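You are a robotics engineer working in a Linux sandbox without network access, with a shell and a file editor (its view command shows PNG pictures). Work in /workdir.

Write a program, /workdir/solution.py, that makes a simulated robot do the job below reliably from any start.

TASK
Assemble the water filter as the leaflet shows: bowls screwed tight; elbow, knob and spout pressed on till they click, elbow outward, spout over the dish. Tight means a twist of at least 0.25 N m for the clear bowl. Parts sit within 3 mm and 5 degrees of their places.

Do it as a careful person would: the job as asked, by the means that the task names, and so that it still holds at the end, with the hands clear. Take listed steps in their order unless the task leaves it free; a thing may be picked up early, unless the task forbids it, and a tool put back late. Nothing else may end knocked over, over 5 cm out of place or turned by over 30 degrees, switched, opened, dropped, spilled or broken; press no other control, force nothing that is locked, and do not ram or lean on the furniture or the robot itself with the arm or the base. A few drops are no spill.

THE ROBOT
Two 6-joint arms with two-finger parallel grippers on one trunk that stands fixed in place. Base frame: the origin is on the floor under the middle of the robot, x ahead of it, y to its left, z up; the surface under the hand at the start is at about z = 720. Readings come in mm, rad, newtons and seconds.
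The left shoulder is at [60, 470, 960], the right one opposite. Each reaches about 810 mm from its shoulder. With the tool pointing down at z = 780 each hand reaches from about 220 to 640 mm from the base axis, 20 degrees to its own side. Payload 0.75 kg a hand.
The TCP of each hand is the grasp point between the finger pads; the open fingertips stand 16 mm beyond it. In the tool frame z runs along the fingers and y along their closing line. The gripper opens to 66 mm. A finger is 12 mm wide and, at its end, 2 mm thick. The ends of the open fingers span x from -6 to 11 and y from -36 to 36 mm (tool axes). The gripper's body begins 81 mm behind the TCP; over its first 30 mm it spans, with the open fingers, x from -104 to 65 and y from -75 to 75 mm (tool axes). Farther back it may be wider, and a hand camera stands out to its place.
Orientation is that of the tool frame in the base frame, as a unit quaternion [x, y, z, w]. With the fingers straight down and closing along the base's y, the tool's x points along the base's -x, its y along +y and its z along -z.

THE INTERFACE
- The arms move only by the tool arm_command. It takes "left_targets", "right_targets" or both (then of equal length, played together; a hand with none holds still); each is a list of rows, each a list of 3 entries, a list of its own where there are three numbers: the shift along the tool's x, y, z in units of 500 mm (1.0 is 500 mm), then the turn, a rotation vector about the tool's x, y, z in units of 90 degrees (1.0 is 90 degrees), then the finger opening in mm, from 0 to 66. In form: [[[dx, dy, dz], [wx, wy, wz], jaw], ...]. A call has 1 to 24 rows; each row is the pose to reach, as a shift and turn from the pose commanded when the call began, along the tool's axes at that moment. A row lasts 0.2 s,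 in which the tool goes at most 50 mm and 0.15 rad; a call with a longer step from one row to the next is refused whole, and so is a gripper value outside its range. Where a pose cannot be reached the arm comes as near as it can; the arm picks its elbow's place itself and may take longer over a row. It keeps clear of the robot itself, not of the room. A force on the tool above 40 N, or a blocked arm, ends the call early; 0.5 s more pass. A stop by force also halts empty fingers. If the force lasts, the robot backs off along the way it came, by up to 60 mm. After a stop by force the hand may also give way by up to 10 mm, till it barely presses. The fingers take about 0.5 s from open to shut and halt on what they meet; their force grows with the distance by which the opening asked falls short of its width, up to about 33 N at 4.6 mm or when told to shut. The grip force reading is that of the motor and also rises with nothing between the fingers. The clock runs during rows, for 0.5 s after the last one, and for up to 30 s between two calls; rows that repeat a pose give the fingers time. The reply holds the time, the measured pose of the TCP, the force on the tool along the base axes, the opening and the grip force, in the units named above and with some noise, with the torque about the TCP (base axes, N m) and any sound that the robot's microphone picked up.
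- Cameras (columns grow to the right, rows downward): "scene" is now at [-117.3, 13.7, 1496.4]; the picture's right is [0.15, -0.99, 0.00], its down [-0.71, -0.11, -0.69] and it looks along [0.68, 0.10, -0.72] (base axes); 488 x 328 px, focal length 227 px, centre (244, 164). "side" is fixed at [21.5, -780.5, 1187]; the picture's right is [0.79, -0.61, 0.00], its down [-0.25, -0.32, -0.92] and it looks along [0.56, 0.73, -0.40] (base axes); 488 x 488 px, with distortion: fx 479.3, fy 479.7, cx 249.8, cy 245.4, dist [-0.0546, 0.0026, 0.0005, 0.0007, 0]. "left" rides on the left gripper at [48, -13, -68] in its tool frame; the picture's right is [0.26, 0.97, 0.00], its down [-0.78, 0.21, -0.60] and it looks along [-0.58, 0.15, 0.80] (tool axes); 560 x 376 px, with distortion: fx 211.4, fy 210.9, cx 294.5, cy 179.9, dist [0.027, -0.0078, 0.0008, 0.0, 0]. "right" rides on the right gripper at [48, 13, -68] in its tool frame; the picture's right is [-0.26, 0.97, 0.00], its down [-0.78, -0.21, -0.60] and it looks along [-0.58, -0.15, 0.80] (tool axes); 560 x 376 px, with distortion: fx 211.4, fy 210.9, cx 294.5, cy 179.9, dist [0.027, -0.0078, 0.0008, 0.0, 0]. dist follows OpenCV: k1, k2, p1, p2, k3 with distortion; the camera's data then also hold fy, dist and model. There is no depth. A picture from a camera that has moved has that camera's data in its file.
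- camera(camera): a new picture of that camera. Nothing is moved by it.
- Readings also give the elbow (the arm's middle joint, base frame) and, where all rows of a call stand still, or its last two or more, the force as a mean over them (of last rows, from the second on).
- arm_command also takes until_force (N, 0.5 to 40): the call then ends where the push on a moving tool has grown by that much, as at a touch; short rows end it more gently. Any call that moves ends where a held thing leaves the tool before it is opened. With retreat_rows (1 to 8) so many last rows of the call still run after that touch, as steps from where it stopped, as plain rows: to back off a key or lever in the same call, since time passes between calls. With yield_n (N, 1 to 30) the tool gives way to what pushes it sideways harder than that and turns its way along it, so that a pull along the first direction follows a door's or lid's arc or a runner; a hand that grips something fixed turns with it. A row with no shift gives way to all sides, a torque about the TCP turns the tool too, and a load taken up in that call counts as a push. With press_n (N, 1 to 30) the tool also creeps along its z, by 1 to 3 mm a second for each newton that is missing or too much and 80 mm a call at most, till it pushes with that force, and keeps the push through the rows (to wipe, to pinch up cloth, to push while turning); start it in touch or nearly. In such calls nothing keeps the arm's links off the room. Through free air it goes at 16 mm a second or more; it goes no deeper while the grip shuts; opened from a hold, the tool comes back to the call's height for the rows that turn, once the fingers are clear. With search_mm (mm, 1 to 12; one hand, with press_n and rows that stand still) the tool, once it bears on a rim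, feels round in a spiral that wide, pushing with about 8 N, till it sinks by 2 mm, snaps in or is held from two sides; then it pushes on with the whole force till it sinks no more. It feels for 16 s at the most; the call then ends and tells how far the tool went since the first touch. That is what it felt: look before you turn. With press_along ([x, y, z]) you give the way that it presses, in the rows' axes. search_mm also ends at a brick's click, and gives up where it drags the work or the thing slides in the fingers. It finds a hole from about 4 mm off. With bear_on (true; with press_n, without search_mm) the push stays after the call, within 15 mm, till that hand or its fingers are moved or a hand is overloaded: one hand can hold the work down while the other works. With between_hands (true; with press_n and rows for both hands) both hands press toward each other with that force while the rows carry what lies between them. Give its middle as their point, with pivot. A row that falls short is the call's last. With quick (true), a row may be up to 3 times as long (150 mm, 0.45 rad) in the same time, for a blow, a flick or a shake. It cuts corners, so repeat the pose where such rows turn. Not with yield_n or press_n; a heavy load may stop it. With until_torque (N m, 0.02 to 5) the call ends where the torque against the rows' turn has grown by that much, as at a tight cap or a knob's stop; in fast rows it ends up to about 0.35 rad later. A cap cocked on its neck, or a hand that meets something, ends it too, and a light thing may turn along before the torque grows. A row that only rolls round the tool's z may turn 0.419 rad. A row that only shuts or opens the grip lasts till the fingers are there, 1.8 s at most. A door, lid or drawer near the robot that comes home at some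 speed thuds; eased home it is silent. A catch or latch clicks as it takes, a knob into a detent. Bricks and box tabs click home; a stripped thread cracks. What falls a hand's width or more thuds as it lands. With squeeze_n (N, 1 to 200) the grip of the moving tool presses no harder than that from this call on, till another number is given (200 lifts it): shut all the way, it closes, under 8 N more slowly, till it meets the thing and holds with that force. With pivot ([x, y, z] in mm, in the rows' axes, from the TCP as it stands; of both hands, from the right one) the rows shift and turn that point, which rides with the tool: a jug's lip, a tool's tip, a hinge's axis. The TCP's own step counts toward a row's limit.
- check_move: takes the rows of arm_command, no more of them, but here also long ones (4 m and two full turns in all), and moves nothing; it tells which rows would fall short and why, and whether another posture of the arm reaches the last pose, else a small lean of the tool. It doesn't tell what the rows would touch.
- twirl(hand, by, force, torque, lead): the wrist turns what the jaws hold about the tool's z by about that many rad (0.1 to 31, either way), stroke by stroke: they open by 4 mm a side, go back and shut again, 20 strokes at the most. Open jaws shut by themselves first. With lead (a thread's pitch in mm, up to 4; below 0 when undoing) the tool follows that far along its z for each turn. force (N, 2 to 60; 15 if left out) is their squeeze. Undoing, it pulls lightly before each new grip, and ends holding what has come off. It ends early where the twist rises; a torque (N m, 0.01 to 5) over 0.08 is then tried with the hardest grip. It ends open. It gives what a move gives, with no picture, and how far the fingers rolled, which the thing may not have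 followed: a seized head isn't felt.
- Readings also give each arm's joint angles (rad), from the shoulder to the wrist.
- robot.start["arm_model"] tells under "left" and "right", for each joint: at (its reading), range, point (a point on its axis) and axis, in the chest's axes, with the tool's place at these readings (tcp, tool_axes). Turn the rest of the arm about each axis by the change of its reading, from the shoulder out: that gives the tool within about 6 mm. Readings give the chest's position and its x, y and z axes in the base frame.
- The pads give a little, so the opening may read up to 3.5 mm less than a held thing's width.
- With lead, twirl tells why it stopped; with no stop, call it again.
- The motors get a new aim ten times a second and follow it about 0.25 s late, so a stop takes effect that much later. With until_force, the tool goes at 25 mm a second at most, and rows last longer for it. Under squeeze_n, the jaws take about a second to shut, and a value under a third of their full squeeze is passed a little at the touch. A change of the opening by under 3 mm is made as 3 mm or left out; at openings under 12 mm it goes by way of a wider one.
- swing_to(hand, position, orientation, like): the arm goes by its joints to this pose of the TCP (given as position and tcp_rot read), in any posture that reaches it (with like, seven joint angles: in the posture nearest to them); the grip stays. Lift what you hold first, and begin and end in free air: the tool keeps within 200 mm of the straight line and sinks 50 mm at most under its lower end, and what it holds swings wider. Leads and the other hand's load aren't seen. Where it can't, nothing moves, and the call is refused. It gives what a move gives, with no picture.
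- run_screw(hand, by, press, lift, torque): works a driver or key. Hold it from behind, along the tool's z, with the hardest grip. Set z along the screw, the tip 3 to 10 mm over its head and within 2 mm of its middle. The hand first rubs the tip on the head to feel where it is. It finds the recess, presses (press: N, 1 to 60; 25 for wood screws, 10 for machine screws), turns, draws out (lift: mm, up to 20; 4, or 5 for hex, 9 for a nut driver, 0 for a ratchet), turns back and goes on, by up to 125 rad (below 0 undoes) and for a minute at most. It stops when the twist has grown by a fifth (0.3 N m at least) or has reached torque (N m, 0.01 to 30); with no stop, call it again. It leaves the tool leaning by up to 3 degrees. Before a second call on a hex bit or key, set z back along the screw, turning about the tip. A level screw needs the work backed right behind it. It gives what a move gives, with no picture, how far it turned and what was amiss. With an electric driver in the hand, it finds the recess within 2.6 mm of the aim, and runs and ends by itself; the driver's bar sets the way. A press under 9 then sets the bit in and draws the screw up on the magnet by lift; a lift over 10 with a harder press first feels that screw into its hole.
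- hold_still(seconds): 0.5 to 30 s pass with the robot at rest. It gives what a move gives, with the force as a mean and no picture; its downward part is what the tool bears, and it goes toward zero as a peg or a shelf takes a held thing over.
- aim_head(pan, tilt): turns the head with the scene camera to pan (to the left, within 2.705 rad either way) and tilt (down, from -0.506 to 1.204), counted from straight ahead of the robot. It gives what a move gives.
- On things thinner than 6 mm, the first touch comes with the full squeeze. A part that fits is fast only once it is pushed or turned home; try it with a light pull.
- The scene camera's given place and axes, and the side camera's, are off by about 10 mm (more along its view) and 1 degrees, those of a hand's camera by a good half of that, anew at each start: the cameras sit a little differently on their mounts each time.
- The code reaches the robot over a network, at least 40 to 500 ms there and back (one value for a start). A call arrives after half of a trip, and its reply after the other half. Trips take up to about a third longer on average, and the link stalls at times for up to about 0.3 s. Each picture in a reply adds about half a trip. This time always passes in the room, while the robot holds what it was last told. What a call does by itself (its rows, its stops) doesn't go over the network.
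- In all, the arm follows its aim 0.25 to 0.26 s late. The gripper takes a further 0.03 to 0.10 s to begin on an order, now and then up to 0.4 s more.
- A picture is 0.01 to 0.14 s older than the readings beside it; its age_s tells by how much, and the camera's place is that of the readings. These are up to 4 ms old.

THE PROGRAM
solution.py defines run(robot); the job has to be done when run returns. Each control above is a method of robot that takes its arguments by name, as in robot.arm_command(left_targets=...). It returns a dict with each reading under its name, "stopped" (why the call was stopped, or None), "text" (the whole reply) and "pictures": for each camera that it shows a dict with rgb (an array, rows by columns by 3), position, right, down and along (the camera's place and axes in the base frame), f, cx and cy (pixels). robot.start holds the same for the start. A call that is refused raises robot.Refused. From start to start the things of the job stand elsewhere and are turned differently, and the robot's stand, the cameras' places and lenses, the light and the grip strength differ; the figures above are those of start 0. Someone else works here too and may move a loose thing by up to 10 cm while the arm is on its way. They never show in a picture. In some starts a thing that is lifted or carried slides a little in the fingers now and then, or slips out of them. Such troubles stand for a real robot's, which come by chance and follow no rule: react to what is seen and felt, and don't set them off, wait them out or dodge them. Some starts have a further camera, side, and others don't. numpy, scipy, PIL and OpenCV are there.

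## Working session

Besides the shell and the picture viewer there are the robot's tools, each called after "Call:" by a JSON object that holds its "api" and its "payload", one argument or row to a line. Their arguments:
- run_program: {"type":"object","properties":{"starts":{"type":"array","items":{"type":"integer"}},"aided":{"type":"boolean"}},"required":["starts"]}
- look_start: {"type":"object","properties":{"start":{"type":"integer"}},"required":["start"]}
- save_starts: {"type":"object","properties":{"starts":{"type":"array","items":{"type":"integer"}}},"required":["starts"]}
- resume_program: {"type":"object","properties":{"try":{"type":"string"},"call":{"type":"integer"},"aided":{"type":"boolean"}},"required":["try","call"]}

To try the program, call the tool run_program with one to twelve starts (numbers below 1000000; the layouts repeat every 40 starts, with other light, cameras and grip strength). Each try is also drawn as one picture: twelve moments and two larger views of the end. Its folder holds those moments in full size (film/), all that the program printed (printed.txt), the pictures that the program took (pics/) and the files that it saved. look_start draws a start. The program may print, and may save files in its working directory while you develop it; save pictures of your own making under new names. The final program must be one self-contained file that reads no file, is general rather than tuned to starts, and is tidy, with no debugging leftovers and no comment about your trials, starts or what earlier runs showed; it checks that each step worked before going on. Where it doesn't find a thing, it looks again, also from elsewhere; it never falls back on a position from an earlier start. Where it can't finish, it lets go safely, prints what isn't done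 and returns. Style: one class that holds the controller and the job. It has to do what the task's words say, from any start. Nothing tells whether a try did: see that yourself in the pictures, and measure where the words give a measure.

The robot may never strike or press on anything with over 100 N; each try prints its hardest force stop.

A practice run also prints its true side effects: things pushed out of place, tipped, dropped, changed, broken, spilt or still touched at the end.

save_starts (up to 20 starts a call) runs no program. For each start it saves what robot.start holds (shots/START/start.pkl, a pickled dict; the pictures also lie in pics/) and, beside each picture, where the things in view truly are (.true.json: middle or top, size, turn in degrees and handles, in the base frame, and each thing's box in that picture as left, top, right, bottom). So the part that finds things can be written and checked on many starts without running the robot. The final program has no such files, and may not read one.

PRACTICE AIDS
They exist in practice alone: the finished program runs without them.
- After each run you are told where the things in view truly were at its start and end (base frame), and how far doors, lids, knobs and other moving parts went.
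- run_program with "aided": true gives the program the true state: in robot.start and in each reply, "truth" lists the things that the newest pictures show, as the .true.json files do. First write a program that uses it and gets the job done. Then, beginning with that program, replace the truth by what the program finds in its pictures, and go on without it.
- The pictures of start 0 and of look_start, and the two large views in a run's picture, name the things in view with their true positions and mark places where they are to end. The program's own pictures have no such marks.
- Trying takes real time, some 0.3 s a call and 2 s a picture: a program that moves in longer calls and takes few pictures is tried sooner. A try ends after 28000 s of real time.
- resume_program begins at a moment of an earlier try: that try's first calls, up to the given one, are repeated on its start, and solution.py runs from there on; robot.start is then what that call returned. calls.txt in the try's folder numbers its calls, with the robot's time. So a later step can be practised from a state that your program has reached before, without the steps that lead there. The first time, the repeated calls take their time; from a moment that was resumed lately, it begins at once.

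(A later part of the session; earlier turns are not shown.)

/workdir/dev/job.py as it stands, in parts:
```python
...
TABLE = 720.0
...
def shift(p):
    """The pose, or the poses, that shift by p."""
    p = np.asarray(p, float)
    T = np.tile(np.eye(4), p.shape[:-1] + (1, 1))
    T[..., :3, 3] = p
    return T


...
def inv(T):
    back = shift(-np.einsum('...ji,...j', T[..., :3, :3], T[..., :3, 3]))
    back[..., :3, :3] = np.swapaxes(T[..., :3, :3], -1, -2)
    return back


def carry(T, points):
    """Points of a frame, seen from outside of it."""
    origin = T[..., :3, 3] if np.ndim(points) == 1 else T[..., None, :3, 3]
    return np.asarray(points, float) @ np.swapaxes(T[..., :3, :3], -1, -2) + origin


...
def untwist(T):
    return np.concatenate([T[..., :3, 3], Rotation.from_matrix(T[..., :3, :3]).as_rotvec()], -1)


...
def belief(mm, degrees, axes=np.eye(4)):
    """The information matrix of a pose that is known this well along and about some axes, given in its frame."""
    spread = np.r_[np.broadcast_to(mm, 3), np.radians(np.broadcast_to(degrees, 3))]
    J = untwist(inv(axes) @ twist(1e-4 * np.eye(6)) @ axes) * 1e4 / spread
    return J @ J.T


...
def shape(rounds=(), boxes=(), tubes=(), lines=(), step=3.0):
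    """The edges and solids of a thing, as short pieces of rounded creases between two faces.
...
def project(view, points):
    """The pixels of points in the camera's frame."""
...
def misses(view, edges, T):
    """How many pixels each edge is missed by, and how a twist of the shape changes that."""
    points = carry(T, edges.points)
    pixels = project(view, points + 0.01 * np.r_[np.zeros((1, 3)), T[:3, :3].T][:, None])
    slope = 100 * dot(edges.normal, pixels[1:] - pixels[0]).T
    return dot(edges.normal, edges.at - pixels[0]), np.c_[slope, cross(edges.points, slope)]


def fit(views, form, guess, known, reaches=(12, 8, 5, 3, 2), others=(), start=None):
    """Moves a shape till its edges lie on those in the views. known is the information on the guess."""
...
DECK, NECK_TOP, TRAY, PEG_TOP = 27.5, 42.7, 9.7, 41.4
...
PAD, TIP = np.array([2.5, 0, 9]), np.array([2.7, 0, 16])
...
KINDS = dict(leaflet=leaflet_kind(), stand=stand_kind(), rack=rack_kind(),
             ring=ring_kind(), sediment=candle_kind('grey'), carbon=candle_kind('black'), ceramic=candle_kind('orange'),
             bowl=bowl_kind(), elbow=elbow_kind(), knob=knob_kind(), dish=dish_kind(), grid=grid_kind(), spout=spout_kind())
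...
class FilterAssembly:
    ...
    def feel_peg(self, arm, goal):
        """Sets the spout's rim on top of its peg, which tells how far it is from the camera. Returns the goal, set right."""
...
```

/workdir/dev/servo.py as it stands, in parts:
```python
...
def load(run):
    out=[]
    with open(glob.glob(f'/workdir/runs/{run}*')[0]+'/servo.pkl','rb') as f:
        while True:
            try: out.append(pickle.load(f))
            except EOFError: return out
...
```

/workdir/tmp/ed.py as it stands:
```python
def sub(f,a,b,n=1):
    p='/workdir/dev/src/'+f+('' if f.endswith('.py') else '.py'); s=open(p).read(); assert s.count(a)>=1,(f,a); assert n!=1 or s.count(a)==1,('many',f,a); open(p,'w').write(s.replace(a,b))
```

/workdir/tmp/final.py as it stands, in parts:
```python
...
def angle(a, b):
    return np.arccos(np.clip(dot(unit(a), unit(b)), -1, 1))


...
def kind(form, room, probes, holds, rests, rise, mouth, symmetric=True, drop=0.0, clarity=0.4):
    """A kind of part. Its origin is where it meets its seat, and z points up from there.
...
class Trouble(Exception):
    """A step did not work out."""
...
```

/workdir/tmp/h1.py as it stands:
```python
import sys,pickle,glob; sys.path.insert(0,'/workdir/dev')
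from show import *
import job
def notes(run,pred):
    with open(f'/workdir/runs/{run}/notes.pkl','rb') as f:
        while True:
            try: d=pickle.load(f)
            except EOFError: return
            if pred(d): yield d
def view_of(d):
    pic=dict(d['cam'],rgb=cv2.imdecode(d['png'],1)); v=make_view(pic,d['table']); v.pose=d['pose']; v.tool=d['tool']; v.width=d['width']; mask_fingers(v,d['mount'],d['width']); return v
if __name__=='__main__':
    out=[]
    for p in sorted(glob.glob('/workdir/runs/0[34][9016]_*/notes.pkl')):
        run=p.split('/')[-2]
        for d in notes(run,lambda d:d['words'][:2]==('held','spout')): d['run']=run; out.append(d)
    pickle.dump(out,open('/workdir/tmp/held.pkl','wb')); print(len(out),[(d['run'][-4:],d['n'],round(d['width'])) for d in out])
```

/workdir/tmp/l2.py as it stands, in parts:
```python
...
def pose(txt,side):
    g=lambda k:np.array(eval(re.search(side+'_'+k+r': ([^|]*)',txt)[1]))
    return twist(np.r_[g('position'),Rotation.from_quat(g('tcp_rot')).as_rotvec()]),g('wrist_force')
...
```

View /workdir/tmp/s.png

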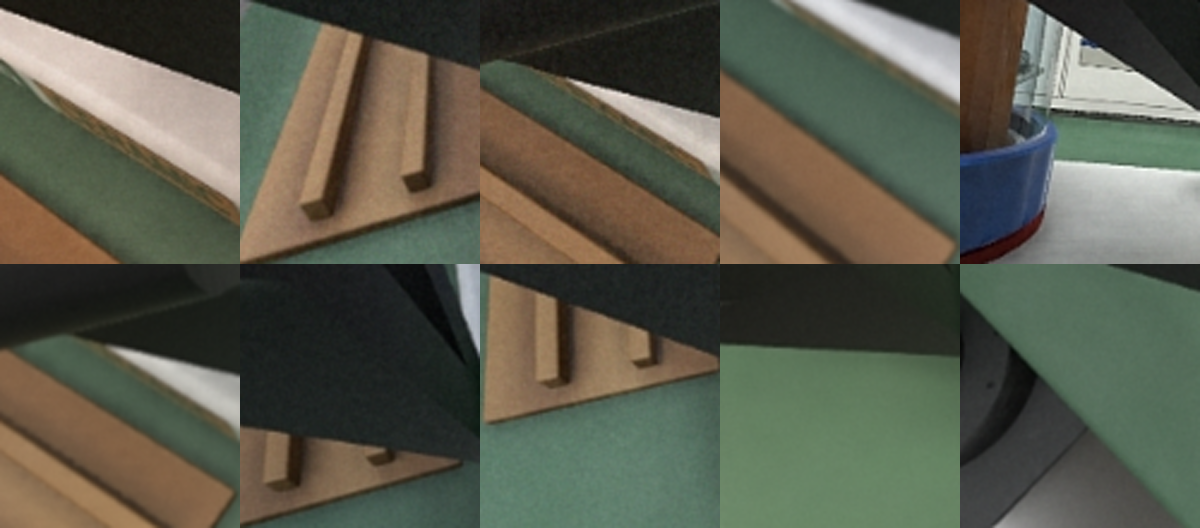

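```bash
cd /workdir && sed -n 95,210p dev/src/b_vis.py | cut -c1-170
```

```text
    return covered


def contour(form, eye, keep=None):
    """The outlines and the borders between colours that a shape shows to the eye."""
    view = eye - form.points
    view -= form.tangent * dot(view, form.tangent)[:, None]
    sine, view = np.minimum(form.radius / (norm(view)[:, None] + 1e-9), 1), unit(view)
    aside, count = cross(form.tangent, view) * np.sqrt(1 - sine ** 2), len(view)
    normal = np.concatenate([sine * view + aside, sine * view - aside, unit(form.face_a + form.face_b)])
    source, facing_a, facing_b = np.arange(3 * count) % count, dot(view, form.face_a), dot(view, form.face_b)
    points = form.points[source] + normal * form.radius[source]
    out = np.concatenate([normal[:2 * count], form.face_b - form.face_a])
    colour = np.concatenate([np.where(facing_a > 0, form.colour_a, form.colour_b)] * 2 + [form.colour_a])
    if keep is None:
        shown = (dot(normal, form.face_a[source]) >= 0) & (dot(normal, form.face_b[source]) >= 0)
        shown[2 * count:] = (facing_a > 0.1) & (facing_b > 0.1) & (form.colour_a != form.colour_b)
        keep = np.flatnonzero(shown)
        keep = keep[~hidden(form, eye, points[keep])]
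    return NS(points=points[keep], tangent=form.tangent[source[keep]], out=out[keep], colour=colour[keep], keep=keep)


def table_colour(rgb):
    """The mean colour of the green table in a picture, which serves as white balance."""
    pixels = rgb[::3, ::3].reshape(-1, 3).astype(np.float32) + 1
    red, blue = np.log(pixels[:, [0, 2]] / pixels[:, 1:2]).T
    green = (red + blue < -0.33) & (red < -0.1) & (red > -0.7) & (blue < -0.05) & (pixels[:, 1] > 45)
    return np.median(pixels[green], 0) if green.mean() > 0.02 else None


def camera_pose(picture):
    return frame(np.array(picture['position'], float), picture['along'], picture['right'])


def make_view(picture, table):
    """A picture in balanced colours, with its lens and its camera's pose as the robot gives it."""
    rgb = cv2.GaussianBlur(picture['rgb'].astype(np.float32), (0, 0), 0.6) * np.float32([0.77, 1, 0.8] / table)
    return NS(rgb=rgb, focal=np.array([picture['f'], picture.get('fy', picture['f'])]),
              centre=np.array([picture['cx'], picture['cy']]) - 0.5, dist=picture.get('dist', np.zeros(5)),
              pose=camera_pose(picture), free=np.ones(rgb.shape[:2], np.uint8))


def project(view, points):
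    """The pixels of points in the camera's frame."""
    depth = np.maximum(points[..., 2], 1.0)
    x, y = points[..., 0] / depth, points[..., 1] / depth
    r, (k1, k2, p1, p2, k3) = np.minimum(x * x + y * y, 4), view.dist
    gain = 1 + r * (k1 + r * (k2 + r * k3))
    return np.stack([x * gain + 2 * p1 * x * y + p2 * (r + 2 * x * x),
                     y * gain + 2 * p2 * x * y + p1 * (r + 2 * y * y)], -1) * view.focal + view.centre


def sample(image, pixels):
    pixels = pixels.astype(np.float32)
    values = cv2.remap(image, pixels.reshape(-1, *pixels.shape[-2:]), None, cv2.INTER_LINEAR)
    return values.reshape(pixels.shape[:-1] + image.shape[2:])


def find_edges(view, form, T, reach, others=()):
    """Seeks a shape's edges within reach pixels. T and the poses of others are in the camera's frame."""
    lines = contour(form, inv(T)[:3, 3])
    points, turn = carry(T, lines.points), T[:3, :3].T
    pixels = project(view, points)
    tangent, out = (project(view, points + 0.1 * v @ turn) - pixels for v in (lines.tangent, lines.out))
    normal = unit(tangent[:, ::-1] * [1, -1])
    normal *= np.sign(dot(normal, out))[:, None]
    seen = (points[:, 2] > 15) & (pixels > 3).all(1) & (pixels < np.array(view.free.shape[::-1]) - 4).all(1)
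    if seen.any():
        seen &= sample(view.free, pixels) > 0
    for other, pose in others:
        seen[seen] = ~hidden(other, inv(pose)[:3, 3], carry(inv(pose), points[seen]), 1.0)
    edges = NS(points=lines.points[seen], normal=normal[seen], at=pixels[seen], keep=lines.keep[seen],
               colour=lines.colour[seen], size=10 * norm(tangent[seen]), weight=np.zeros(seen.sum()))
    if not seen.any():
        return edges
    steps = np.arange(-reach - 2, reach + 3.0)
    probes = edges.at[:, None] + steps[:, None] * edges.normal[:, None]
    rgb, free = sample(view.rgb, probes), sample(view.free, probes) > 0
    like, slope = likeness(tone(rgb), TONES[edges.colour][:, None]), norm(rgb[:, 2:] - rgb[:, :-2])
    before, here, after = slope[:, :-2], slope[:, 1:-1], slope[:, 2:]
    leaves_colour = np.maximum(like[:, :-4], like[:, 1:-3]) - np.minimum(like[:, 4:], like[:, 3:-1])
    mirrors = edges.colour[:, None] == NAMES.index('chrome')
    score = np.clip(3 * leaves_colour, 0.3 * mirrors, 1) * np.minimum(here / 0.25, 1)
    score *= (here >= before) & (here > after) & free[:, :-4] & free[:, 4:]
    best = np.arange(len(score)), np.argmax(score * np.exp(-0.5 * (steps[2:-2] / (0.7 * reach + 0.5)) ** 2), 1)
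    fine = 0.5 * (before - after)[best] / np.minimum((before - 2 * here + after)[best], -1e-6)
    edges.weight = score[best] * (score[best] > 0.1)
    edges.at = edges.at + (steps[2:-2][best[1]] + (fine + BLUR) * (edges.weight > 0))[:, None] * edges.normal
    return edges


def misses(view, edges, T):
    """How many pixels each edge is missed by, and how a twist of the shape changes that."""
    points = carry(T, edges.points)
    pixels = project(view, points + 0.01 * np.r_[np.zeros((1, 3)), T[:3, :3].T][:, None])
    slope = 100 * dot(edges.normal, pixels[1:] - pixels[0]).T
    return dot(edges.normal, edges.at - pixels[0]), np.c_[slope, cross(edges.points, slope)]


def fit(views, form, guess, known, reaches=(12, 8, 5, 3, 2), others=(), start=None):
    """Moves a shape till its edges lie on those in the views. known is the information on the guess."""
    T, eyes = guess if start is None else start, [inv(view.pose) for view in views]
    for reach in reaches:
        found = [find_edges(view, form, eye @ T, reach, [(f, eye @ pose) for f, pose in others])
                 for view, eye in zip(views, eyes)]
        trust = np.concatenate([edges.weight * np.minimum(edges.size / 1.5, 1) for edges in found])
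        if (trust > 0).sum() < 6:
            return NS(pose=T, share=0.0, count=0, merit=-np.inf, info=0 * known, edges=found, hit=trust < 0)
        for scale in (0.6, 0.3, 0.25):
            miss, J = map(np.concatenate, zip(*(misses(v, e, eye @ T) for v, e, eye in zip(views, found, eyes))))
            weighted = J.T * trust / ((1 + (miss / (scale * reach)) ** 2) * (0.7 + 0.15 * reach)) ** 2
            T = T @ twist(np.linalg.solve(weighted @ J + known, weighted @ miss - known @ untwist(inv(guess) @ T)))
    hit = (trust > 0) & (np.abs(miss) < 1.2)
    return NS(pose=T, share=hit.mean(), count=int(hit.sum()), merit=3 * hit.sum() - 2 * len(hit), info=weighted @ J,
              edges=found, hit=hit)
```

```bash
cd /workdir && cat > tmp/n2.py <<'EOF'
import sys; sys.path.insert(0,'/workdir/tmp')
from h1 import *
D=pickle.load(open('/workdir/tmp/knobs.pkl','rb'))
ims=[]
for d in [d for d in D if d['words'][0]=='held'][1::4][:10]:
    v=view_of(d); c=project(v,carry(inv(v.pose)@d['fit'],np.array([[0,0,10.]]))).ravel()[:2].astype(int)
    im=cv2.imdecode(d['png'],1)[c[1]-55:c[1]+55,c[0]-50:c[0]+50][::-1,::-1]
    ims.append(cv2.resize(im,None,fx=2.4,fy=2.4,interpolation=2))
cv2.imwrite('/workdir/tmp/s.png',np.vstack([np.hstack(ims[:5]),np.hstack(ims[5:10])])[...,::-1])
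EOF
python3 tmp/n2.py
```

```text
(no output)
```

View /workdir/tmp/s.png

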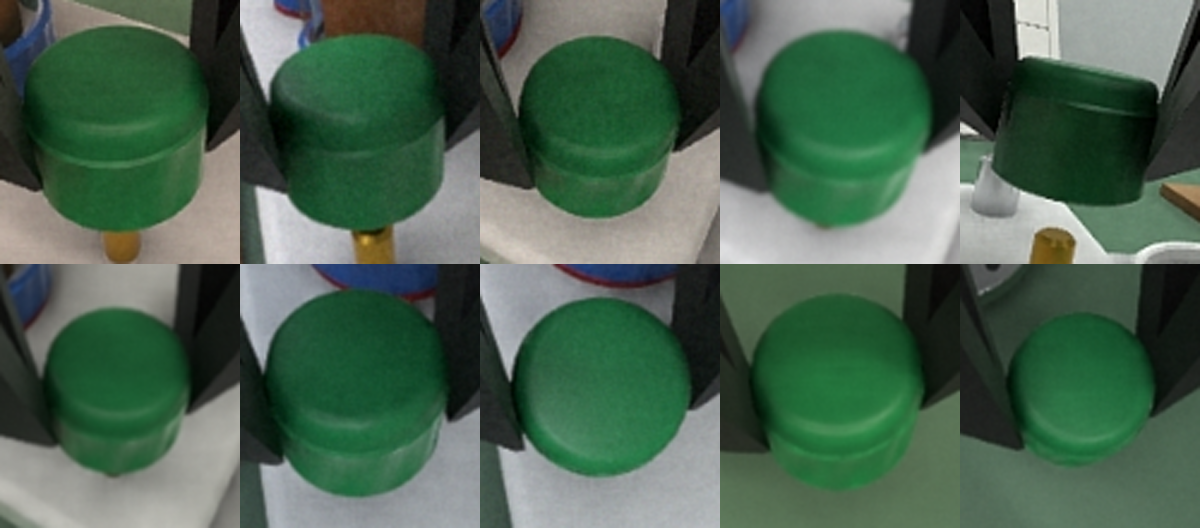

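```bash
cd /workdir && cat > tmp/n3.py <<'EOF'
import sys; sys.path.insert(0,'/workdir/tmp')
from h1 import *
D=pickle.load(open('/workdir/tmp/knobs.pkl','rb'))
D=[d for d in D if not(d['run'].endswith('195') and d['n'] in(667,677,766))]
for d in D: d['v']=view_of(d)
def test(form,tag):
    out={}
    for d in D:
        w=d['words'][0]; g=d['fit']
        if w=='held': known=belief((3,.4,3),(1.5,5,1.5),inv(g)@d['tool']@shift(PAD))
        else: known=belief((4,4,6),(1.5,1.5,10))
        r=fit([d['v']],form,g,known,(5,3,2,2))
        m=misses(d['v'],r.edges[0],inv(d['v'].pose)@r.pose)[0][r.edges[0].weight>0]
        z=r.pose[2,3]-(TABLE if w=='close' else TABLE+DECK) if w!='held' else untwist(inv(g)@r.pose)[0]
        out.setdefault(w,[]).append((r.share,np.mean(np.minimum(m**2,1))**.5,z))
    print(tag,' | '.join(f"{w} sh {np.mean(a,0)[0]:.2f} rms {np.mean(a,0)[1]:.3f} z {np.median(a,0)[2]:+.2f}±{np.std(a,0)[2]:.2f}" for w,a in out.items()))
test(KINDS['knob'].form,'now      ')
for r,h,b,rc in [(14,21,3,14),(14,21,2.5,14),(14,21,3.5,14),(14,21.5,3,14),(14,20.5,3,14),(14,21,3,13.7),(13.8,21,3,13.8),(14,22,3,14),(14,21.5,3.5,14)]:
    test(shape([((0,0,0),Z,15,r,0,0.2,'green','sf'),((0,0,15),Z,h-15,rc,0,b,'green','t')],step=2),f'{r} {h} {b} {rc}')
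EOF
python3 tmp/n3.py
```

```text
now       close sh 0.93 rms 0.452 z -3.58±1.53 | held sh 0.91 rms 0.386 z -0.00±0.11 | inspect sh 0.96 rms 0.351 z -2.73±0.76
14 21 3 14 close sh 0.92 rms 0.403 z -1.39±1.70 | held sh 0.91 rms 0.337 z +0.04±0.15 | inspect sh 0.95 rms 0.365 z -1.28±0.79
14 21 2.5 14 close sh 0.92 rms 0.433 z -2.00±1.80 | held sh 0.91 rms 0.365 z +0.11±0.15 | inspect sh 0.96 rms 0.369 z -1.75±0.74
14 21 3.5 14 close sh 0.92 rms 0.389 z -1.24±1.56 | held sh 0.91 rms 0.329 z +0.04±0.17 | inspect sh 0.95 rms 0.367 z -1.12±0.74
14 21.5 3 14 close sh 0.92 rms 0.418 z -1.59±1.79 | held sh 0.91 rms 0.355 z +0.09±0.19 | inspect sh 0.96 rms 0.371 z -1.54±0.76
14 20.5 3 14 close sh 0.92 rms 0.399 z -1.35±1.65 | held sh 0.91 rms 0.327 z +0.00±0.19 | inspect sh 0.95 rms 0.365 z -1.04±0.81
14 21 3 13.7 close sh 0.93 rms 0.378 z -0.89±1.48 | held sh 0.90 rms 0.337 z +0.02±0.16 | inspect sh 0.94 rms 0.364 z +0.35±0.96
13.8 21 3 13.8 close sh 0.93 rms 0.409 z -0.71±1.76 | held sh 0.89 rms 0.375 z -0.22±0.24 | inspect sh 0.96 rms 0.374 z +0.17±0.76
14 22 3 14 close sh 0.91 rms 0.432 z -1.68±1.92 | held sh 0.90 rms 0.382 z +0.10±0.34 | inspect sh 0.95 rms 0.377 z -1.83±0.79
14 21.5 3.5 14 close sh 0.92 rms 0.396 z -1.34±1.63 | held sh 0.91 rms 0.342 z +0.06±0.15 | inspect sh 0.95 rms 0.367 z -1.30±0.72
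```

```bash
cd /workdir && cp -r dev/src dev/src_056 && rm -rf dev/src_052 dev/src_054 && cat > tmp/e7.py <<'EOF'
from ed import sub
sub('c_models',"""    form = shape([((0, 0, 0), Z, 21, 14, 0, 1.5, 'green', 'sft')], step=2)""","""    form = shape([((0, 0, 0), Z, 15, 14, 0, 0.2, 'green', 'sf'), ((0, 0, 15), Z, 6, 13.8, 0, 3.3, 'green', 't')], step=2)""")
sub('g_handle',"""        entered = kind.drop + max(kind.mouth / 2, 4)
""","""        entered, axis = kind.drop + max(kind.mouth / 2, 4), arm.load.pose[:3, 2]
""")
sub('g_handle',"""            seat = goal @ arm.load.pose
            if spout:
                goal = self.feel_peg(arm, goal)
""","""            seat = goal @ arm.load.pose
            if move.thing.name == 'knob' and angle(arm.load.pose[:3, 2], axis) > 0.12:
                raise Trouble('the knob has swung in the fingers')
            if spout:
                goal = self.feel_peg(arm, goal)
""")
EOF
cd tmp && python3 e7.py && cd .. && python3 dev/build.py && python3 dev/final.py tmp/final.py && awk 'length>130{print NR": "$0}' tmp/final.py; awk 'length>120' tmp/final.py | wc -l; grep -n "'knob'" dev/src/e_find.py dev/src/f_plan.py
```

```text
2059 lines
unused local plan cost
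unused local plan cost
unused global _
2028 lines; longest 174 ; >130: 42
226:                 add(low + size * (s * f + t * g + e * along(size[i] / 2)), e, f * (2 * s - 1), g * (2 * t - 1), bevel, colour, colour)
419:         knuckle = [(x, side * (width / 2 + y), z) for x, z in ((22, -40), (30, -49), (26, -58), (20, -72), (-30, -85)) for y in (8, 25)]
517:           ('grid', shift([*SEAT, TRAY + 19])), ('spout', shift([*OUTLET, DECK]) @ spin(2, np.arctan2(*np.subtract(SEAT, OUTLET)[::-1])))]
533:             (420, 500, 965, -0.1, 0), (400, 330, 965, 0.1, 0), (230, 170, 965, -0.4, 0), (250, 330, 965, -0.1, -0.1), (250, 470, 965, 0.1, 0))
557:         beyond.append(np.stack([np.maximum(out - radius, bore - out) if bore else out - radius, np.maximum(-height, height - length)], -1))
574:     balls += [(44, -10 * side, -75, 25), (-96, 0, -111, 28), (-58, 0, -116, 26), (0, 0, -125, 34), (0, 0, -165, 34), (0, 0, -205, 42)]
615:     holds = grips((0, 27, 2), 4, range(-60, 61, 10), (0, 180), pad=12) + grips((0, 27, 2), 4, range(-60, 61, 15), (0, 180), 8.5, 2)
642:                   ((0, 0, 24.8), X, 21.2, 6.1, 0, 0, 'blue', 's'), ((21.2, 0, 24.8), X, 5.1, 7.3, 0, 0.7, 'blue', 'sft')], step=1.5)
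658:     return kind(form, bulk([((0, 0, 0), Z, 21, 14, 0)]), probes, grips((0, 0, 15), 28, range(-70, 71, 10), pad=10), [UPRIGHT], 28, 14)
664:     return kind(form, bulk([((0, 0, 0), Z, 24, 28, 0)]), probes, grips((0, 0, 16), 56, range(-60, 61, 10), pad=10), [UPRIGHT], 22, 6)
670:     return kind(form, bulk([((0, 0, 0), Z, 14, 28, 0)]), probes, grips((0, 0, 10), 56, range(-60, 61, 10), pad=12), [UPRIGHT], 22, 5)
694:             holds += [(piece @ T, *rest) for T, *rest in grips((0, 0, 0), 8, either_way(55, 72, 90, 108, 125), either_way(78, 90, 102), pad, penalty)]
722:     return fixture(shape(boxes=[(*plate, 0.5, 'wood')]), bulk(boxes=[plate] + [((x - 4, -120, 0), (x + 4, 120, 12)) for x in (-13.5, 13.5)]), probes)
735:     probes = (('grey', 1, block(0, np.linspace(-200, 200, 11), (13, 40, 101))), ('table', 0.5, block(-9, np.linspace(-200, 200, 11), -4)),
745: BASE.probes = (('white', 1.0, block((-36, 36), np.linspace(-130, 210, 12), DECK)), ('white', 0.2, block((-20, 20), (-170, -205), TRAY)),
746:                ('table', 0.4, block((-90, 68), np.linspace(-130, 210, 8), DECK)), ('table', 0.3, block((-30, 0, 30), (-250, 244), DECK)))
1046:                 starts = [self.base @ shift([x, y, 0]) for x, y in zip(*mesh((0, -30, 30) if not good else 0, (0, -24, 24, -48, 48)))]
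1047:                 result = max((fit([view], BASE.form, T, belief(15, 4), (24, 16, 10, 6, 4)) for T in starts), key=lambda r: r.count)
1117:             found += best_of([(score, pose) for score, pose in best_of(spots, 32) if self.may_rest(thing, pose, 10)], 2 + 4 * count)
1147:         q = q[(self.clearance(arm, q, self.swept_balls(arm), self.in_the_way(arm)) > 20) & (self.tool(arm, q)[:, 2, 3] > TABLE + 140)]
1201:             near = (z - reach < high[2]) & (y + reach > low[1]) & (y - reach < high[1]) & (x + reach > low[0]) & (x - reach < high[0])
1230:         cost = 2 * (np.maximum(1 - room / [0.3, 0.2, 0.45, 0.4, 0.35, 0.8], 0) ** 2).sum(-1) + 0.03 * (q[..., 3] ** 2 + q[..., 5] ** 2)
1318:         room = np.min([distance(other, carry(inv(pose), places)) for other, pose in others] + [inside(self.table, places) - 12], 0)
1322:         for cost in 4 * [away.max(0) - 3 * np.minimum(room, 60), own - 4 * np.minimum(room, 100), away.max(0) - 4 * np.minimum(room, 100)]:
1332:                 poses += [shift(site) @ yaws @ shift(-carry(rest, kind.middle) * [1, 1, 0]) @ rest for site in sites[:9 if len(yaws) > 1 and thing.name != 'spout' else None]]
1335:         free = (self.gaps(points + 20 * Z, 16, [(other, shift(20 * Z) @ pose) for other, pose in others]) > 0) & (inside(self.table, points) > 20)
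1341:         poses = [rack.pose @ shift([0, y, 12]) for rack in self.named('rack') if rack.pose is not None for y in range(-90, 91, 20)]
1364:             take[int(arm.side < 0)] += 3 * (norm(untwist(inv(tool) @ take_at[int(arm.side < 0), 0]) / [150, 150, 150, 1, 1, 1]) < 0.3)
1377:         legs = np.array([(take + first).min((0, 2))] + [(costs[:, i, None] + costs).min((0, 2)) for i in range(1, len(poses))]) + REGRASP
1383:         return NS(cost=total[0] - REGRASP, thing=thing, arm=self.arms[side], width=kind.widths[hold], seat=seat, grip=inv(poses[0]) @ take_at[side, 0, hold],
1409:         others = [other for other in self.things if other.name in MOVABLE - {name} and other.seat is None and other.pose is not None]
1411:             if norm((other.pose - thing.pose)[:3, 3]) < 220 and np.isfinite(self.plan(thing, seat, self.obstacles([thing, other])).cost):
1457:                 cost = np.maximum.accumulate(cost) + to_do[:, None] + abs(yaw - end) / 3 + 6 * thing.pressed * (kind.holds[:, 2, 3] > 90)
1459:                 moves.append(NS(cost=cost.min(), thing=thing, arm=arm, width=kind.widths[hold], grip=inv(seat @ spin(2, yaw)) @ tools[0, hold],
1476:             options += zip(costs + self.strain(arm, q).max(0) + np.where(gap < 1, np.inf, 3 / np.maximum(gap, 1)), [arm] * len(poses), poses)
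1554:             known = belief((2, 0.4, 2), (2, 3, 1.5), pads) if load.thing.name == 'spout' else belief((3, 0.4, 3), (1.5, 5, 1.5), pads)
1574:         swings, (yaws, slides) = np.radians(np.arange(-44, 45, 2))[:, None], mesh(np.radians(np.arange(-15, 16, 3)), range(-10, 11, 2))
1605:             results = [fit(views, BASE.form, start, belief((15, 15, 2), (0.4, 0.4, 4)), (24, 16, 10, 6, 3, 2), self.screens(None)) for start in starts]
1729:         """Raises the fingers off a ring. If one is pinched between ring and neck, the hand stays behind and is rocked till it is free."""
1735:             poses = links(arm.root, arm.aim)[-1] @ shift(TIP) @ spin(1, 0.25 * np.sin(np.linspace(0, 2 * np.pi, 17)[1:])) @ shift(-TIP)
1810:         """Turns the hand on about the bowl's axis in small steps with the full grip. Returns the greatest twist that it kept up."""
1928:         """Frees the hands after a mishap, and finds the base and all that is in doubt. What was lost over its seat may lie in it."""
107
```

```bash
cd /workdir && sed -n 1,30p dev/src/a_geo.py; cat dev/src/e_find.py
```

```text
"""Assembles the water filter with two soft arms and the cameras on their hands.

Lengths are in mm and angles in rad. A pose is a 4 x 4 matrix in the robot's base frame.
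"""
from contextlib import suppress
from functools import lru_cache
from itertools import permutations, product
from types import SimpleNamespace as NS

import cv2
import numpy as np
from scipy.sparse.csgraph import dijkstra
from scipy.spatial.transform import Rotation

cv2.setNumThreads(1)
X, Y, Z = np.eye(3)
TABLE = 720.0


# ---------------------------------------------------------------- geometry

def dot(a, b):
    return np.einsum('...i,...i', a, b)


def norm(v):
    return np.sqrt(dot(v, v))


def unit(v):

    # ------------------------------------------------------------ finding things

    def named(self, name):
        return [thing for thing in self.things if thing.name == name]

    @staticmethod
    def nearest_views(views, room, pose, count=4):
        """The views that show most of a thing, from closest by."""
        points = carry(pose, room.balls[:, :3])
        worth = [visibility(view, points) ** 2 / norm(view.pose[:3, 3] - points.mean(0)) for view in views]
        return [views[i] for i in np.argsort(worth)[::-1][:count] if worth[i] > 0] or views[:1]

    def may_rest(self, thing, pose, slack):
        """Whether this place is not taken by anything else."""
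        kind = thing.kind
        if min(norm((carry(pose, kind.middle) - arm.root)[:2]) for arm in self.arms) > 800 and thing.name != 'leaflet':
            return False
        for other in self.things:
            if other is not thing and other.pose is not None:
                apart = 100 if {thing.name, other.name} == {'rack', 'stand'} else 25 * (other.name == thing.name)
                if norm(carry(other.pose, other.kind.middle) - carry(pose, kind.middle)) < apart:
                    return False
        cores = [foot + axis * length / 2 for foot, axis, length, _, bore in kind.room.rounds if not bore]
        points = carry(pose, np.vstack([kind.room.balls[:, :3], kind.probes[0][2]] + cores))
        points[:, 2] = np.maximum(points[:, 2], TABLE)
        return self.gaps(points, 0, self.obstacles([thing])).min() > -slack

    def candidates(self, thing, views, table, count):
        """Fits of a thing at its likeliest places, the best first. What has been carried may also have come down on the base."""
        kind, found, results = thing.kind, [], []
        levels = [(0, self.table)]
        if thing.tried and thing.name in MOVABLE:
            levels += [(high[2], outline_of(self.base, low, high)) for low, high in BASE.room.boxes]
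        for rest, (level, outline) in product(kind.rests, levels):
            step = 360 if kind.symmetric and rest[2, 2] > 0.99 else 4 if np.ptp(kind.room.balls[:, :3]) > 130 else 15
            spots = match(table, kind, shift(level * Z) @ rest, np.radians(np.arange(0, 360, step)), 4 + count, outline)
            found += best_of([(score, pose) for score, pose in best_of(spots, 32) if self.may_rest(thing, pose, 10)], 2 + 4 * count)
        found = best_of(found, 6 + 6 * count)
        if thing.name == 'spout':
            found += [(0.6, stand.pose @ ON_STAND) for stand in self.named('stand') if stand.pose is not None]
        for score, pose in found:
            near = self.nearest_views(views, kind.room, pose)
            leeway = dict(spout=6, elbow=5, ring=4).get(thing.name, 1.5)
            result = self.refit(near, thing, pose, (10, leeway), (leeway, 10), (7, 5, 3, 2))
            result = self.refit(near, thing, result.pose, (10, leeway), (leeway, 10), (4, 3, 2))
            result.worth = result.count / (result.count / max(result.share, 0.01) + 15) + 0.5 * score
            results.append(result)
        return sorted(results, key=lambda result: -result.worth)

    def locate(self, things, views, table):
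        """Seeks these things on a chart of the views. Those not found are left without a pose."""
        for thing in things:
            thing.pose = None
        for name in KINDS:
            wanted = [thing for thing in things if thing.name == name]
            for result in self.candidates(wanted[0], views, table, len(wanted)) if wanted else ():
                if wanted and result.share > 0.42 and result.worth > 0.68 and self.may_rest(wanted[0], result.pose, 5):
                    self.note('found', name, result.worth, result.share, untwist(result.pose))
                    wanted.pop(0).pose = result.pose

    def viewpoints(self, arm, targets, count, away=(170, 260), lean=0.7):
        """Free and widely differing postures from which the hand's camera sees these targets."""
        targets = targets[self.random.integers(len(targets), size=900)]
        heading, tilt, roll, away = self.random.uniform((-1.0, -0.1, -1.2, away[0]), (1.0, lean, 1.2, away[1]), (900, 4)).T
        heading += np.arctan2(*(targets - arm.root).T[1::-1])
        q = self.solve(arm, pointing(targets, heading, tilt, roll) @ shift(away[:, None] * -Z))
        q = q[((q > LOW + 0.1) & (q < HIGH - 0.1)).all(1) & (np.abs(q[:, 5]) < 1.9) & (self.body_gap(arm, q) > 20)]
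        q = q[(self.clearance(arm, q, self.swept_balls(arm), self.in_the_way(arm)) > 20) & (self.tool(arm, q)[:, 2, 3] > TABLE + 140)]
        tour = [q[np.argmin(norm(q - np.median(q, 0)))]] if len(q) else []
        while 0 < len(tour) < count:
            tour.append(q[np.argmax(norm((q[:, None] - tour) * [3, 2, 2, 1, 1.5, 0.7]).min(1))])
        return tour

    def views_of(self, place, count, scatter=0.0, away=(170, 260)):
        """Views of a place by the hand on its side."""
        arm = min(self.arms, key=lambda arm: norm(arm.root - place))
        arm.jaw = 66.0
        return [self.look_from(arm, q) for q in self.viewpoints(arm, place + circle(scatter, 0), count, away)]

    def survey(self, things, views=None):
        """Seeks these things on the whole table, in new views as long as any is missing."""
        for _ in range(3):
            views = views or [view for arm in self.arms for view in self.overview(arm, 1.0)]
            table = chart(views)
            self.table = table_top(table) if self.table is None else self.table
            self.locate(things, views, table)
            things, views = [thing for thing in things if thing.pose is None], None
            if not things:
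                return

    def seek(self, thing):
        """Finds a thing again that is no longer where it was, close by or else anywhere."""
        if thing.pose is not None:
            place = np.r_[carry(thing.pose, thing.kind.middle)[:2], TABLE + 20]
            views = self.views_of(place, 4, 50, (200, 280))
            self.locate([thing], views, chart(views, place[:2] - 240, place[:2] + 240))
        if thing.pose is None:
            self.survey([thing])
```

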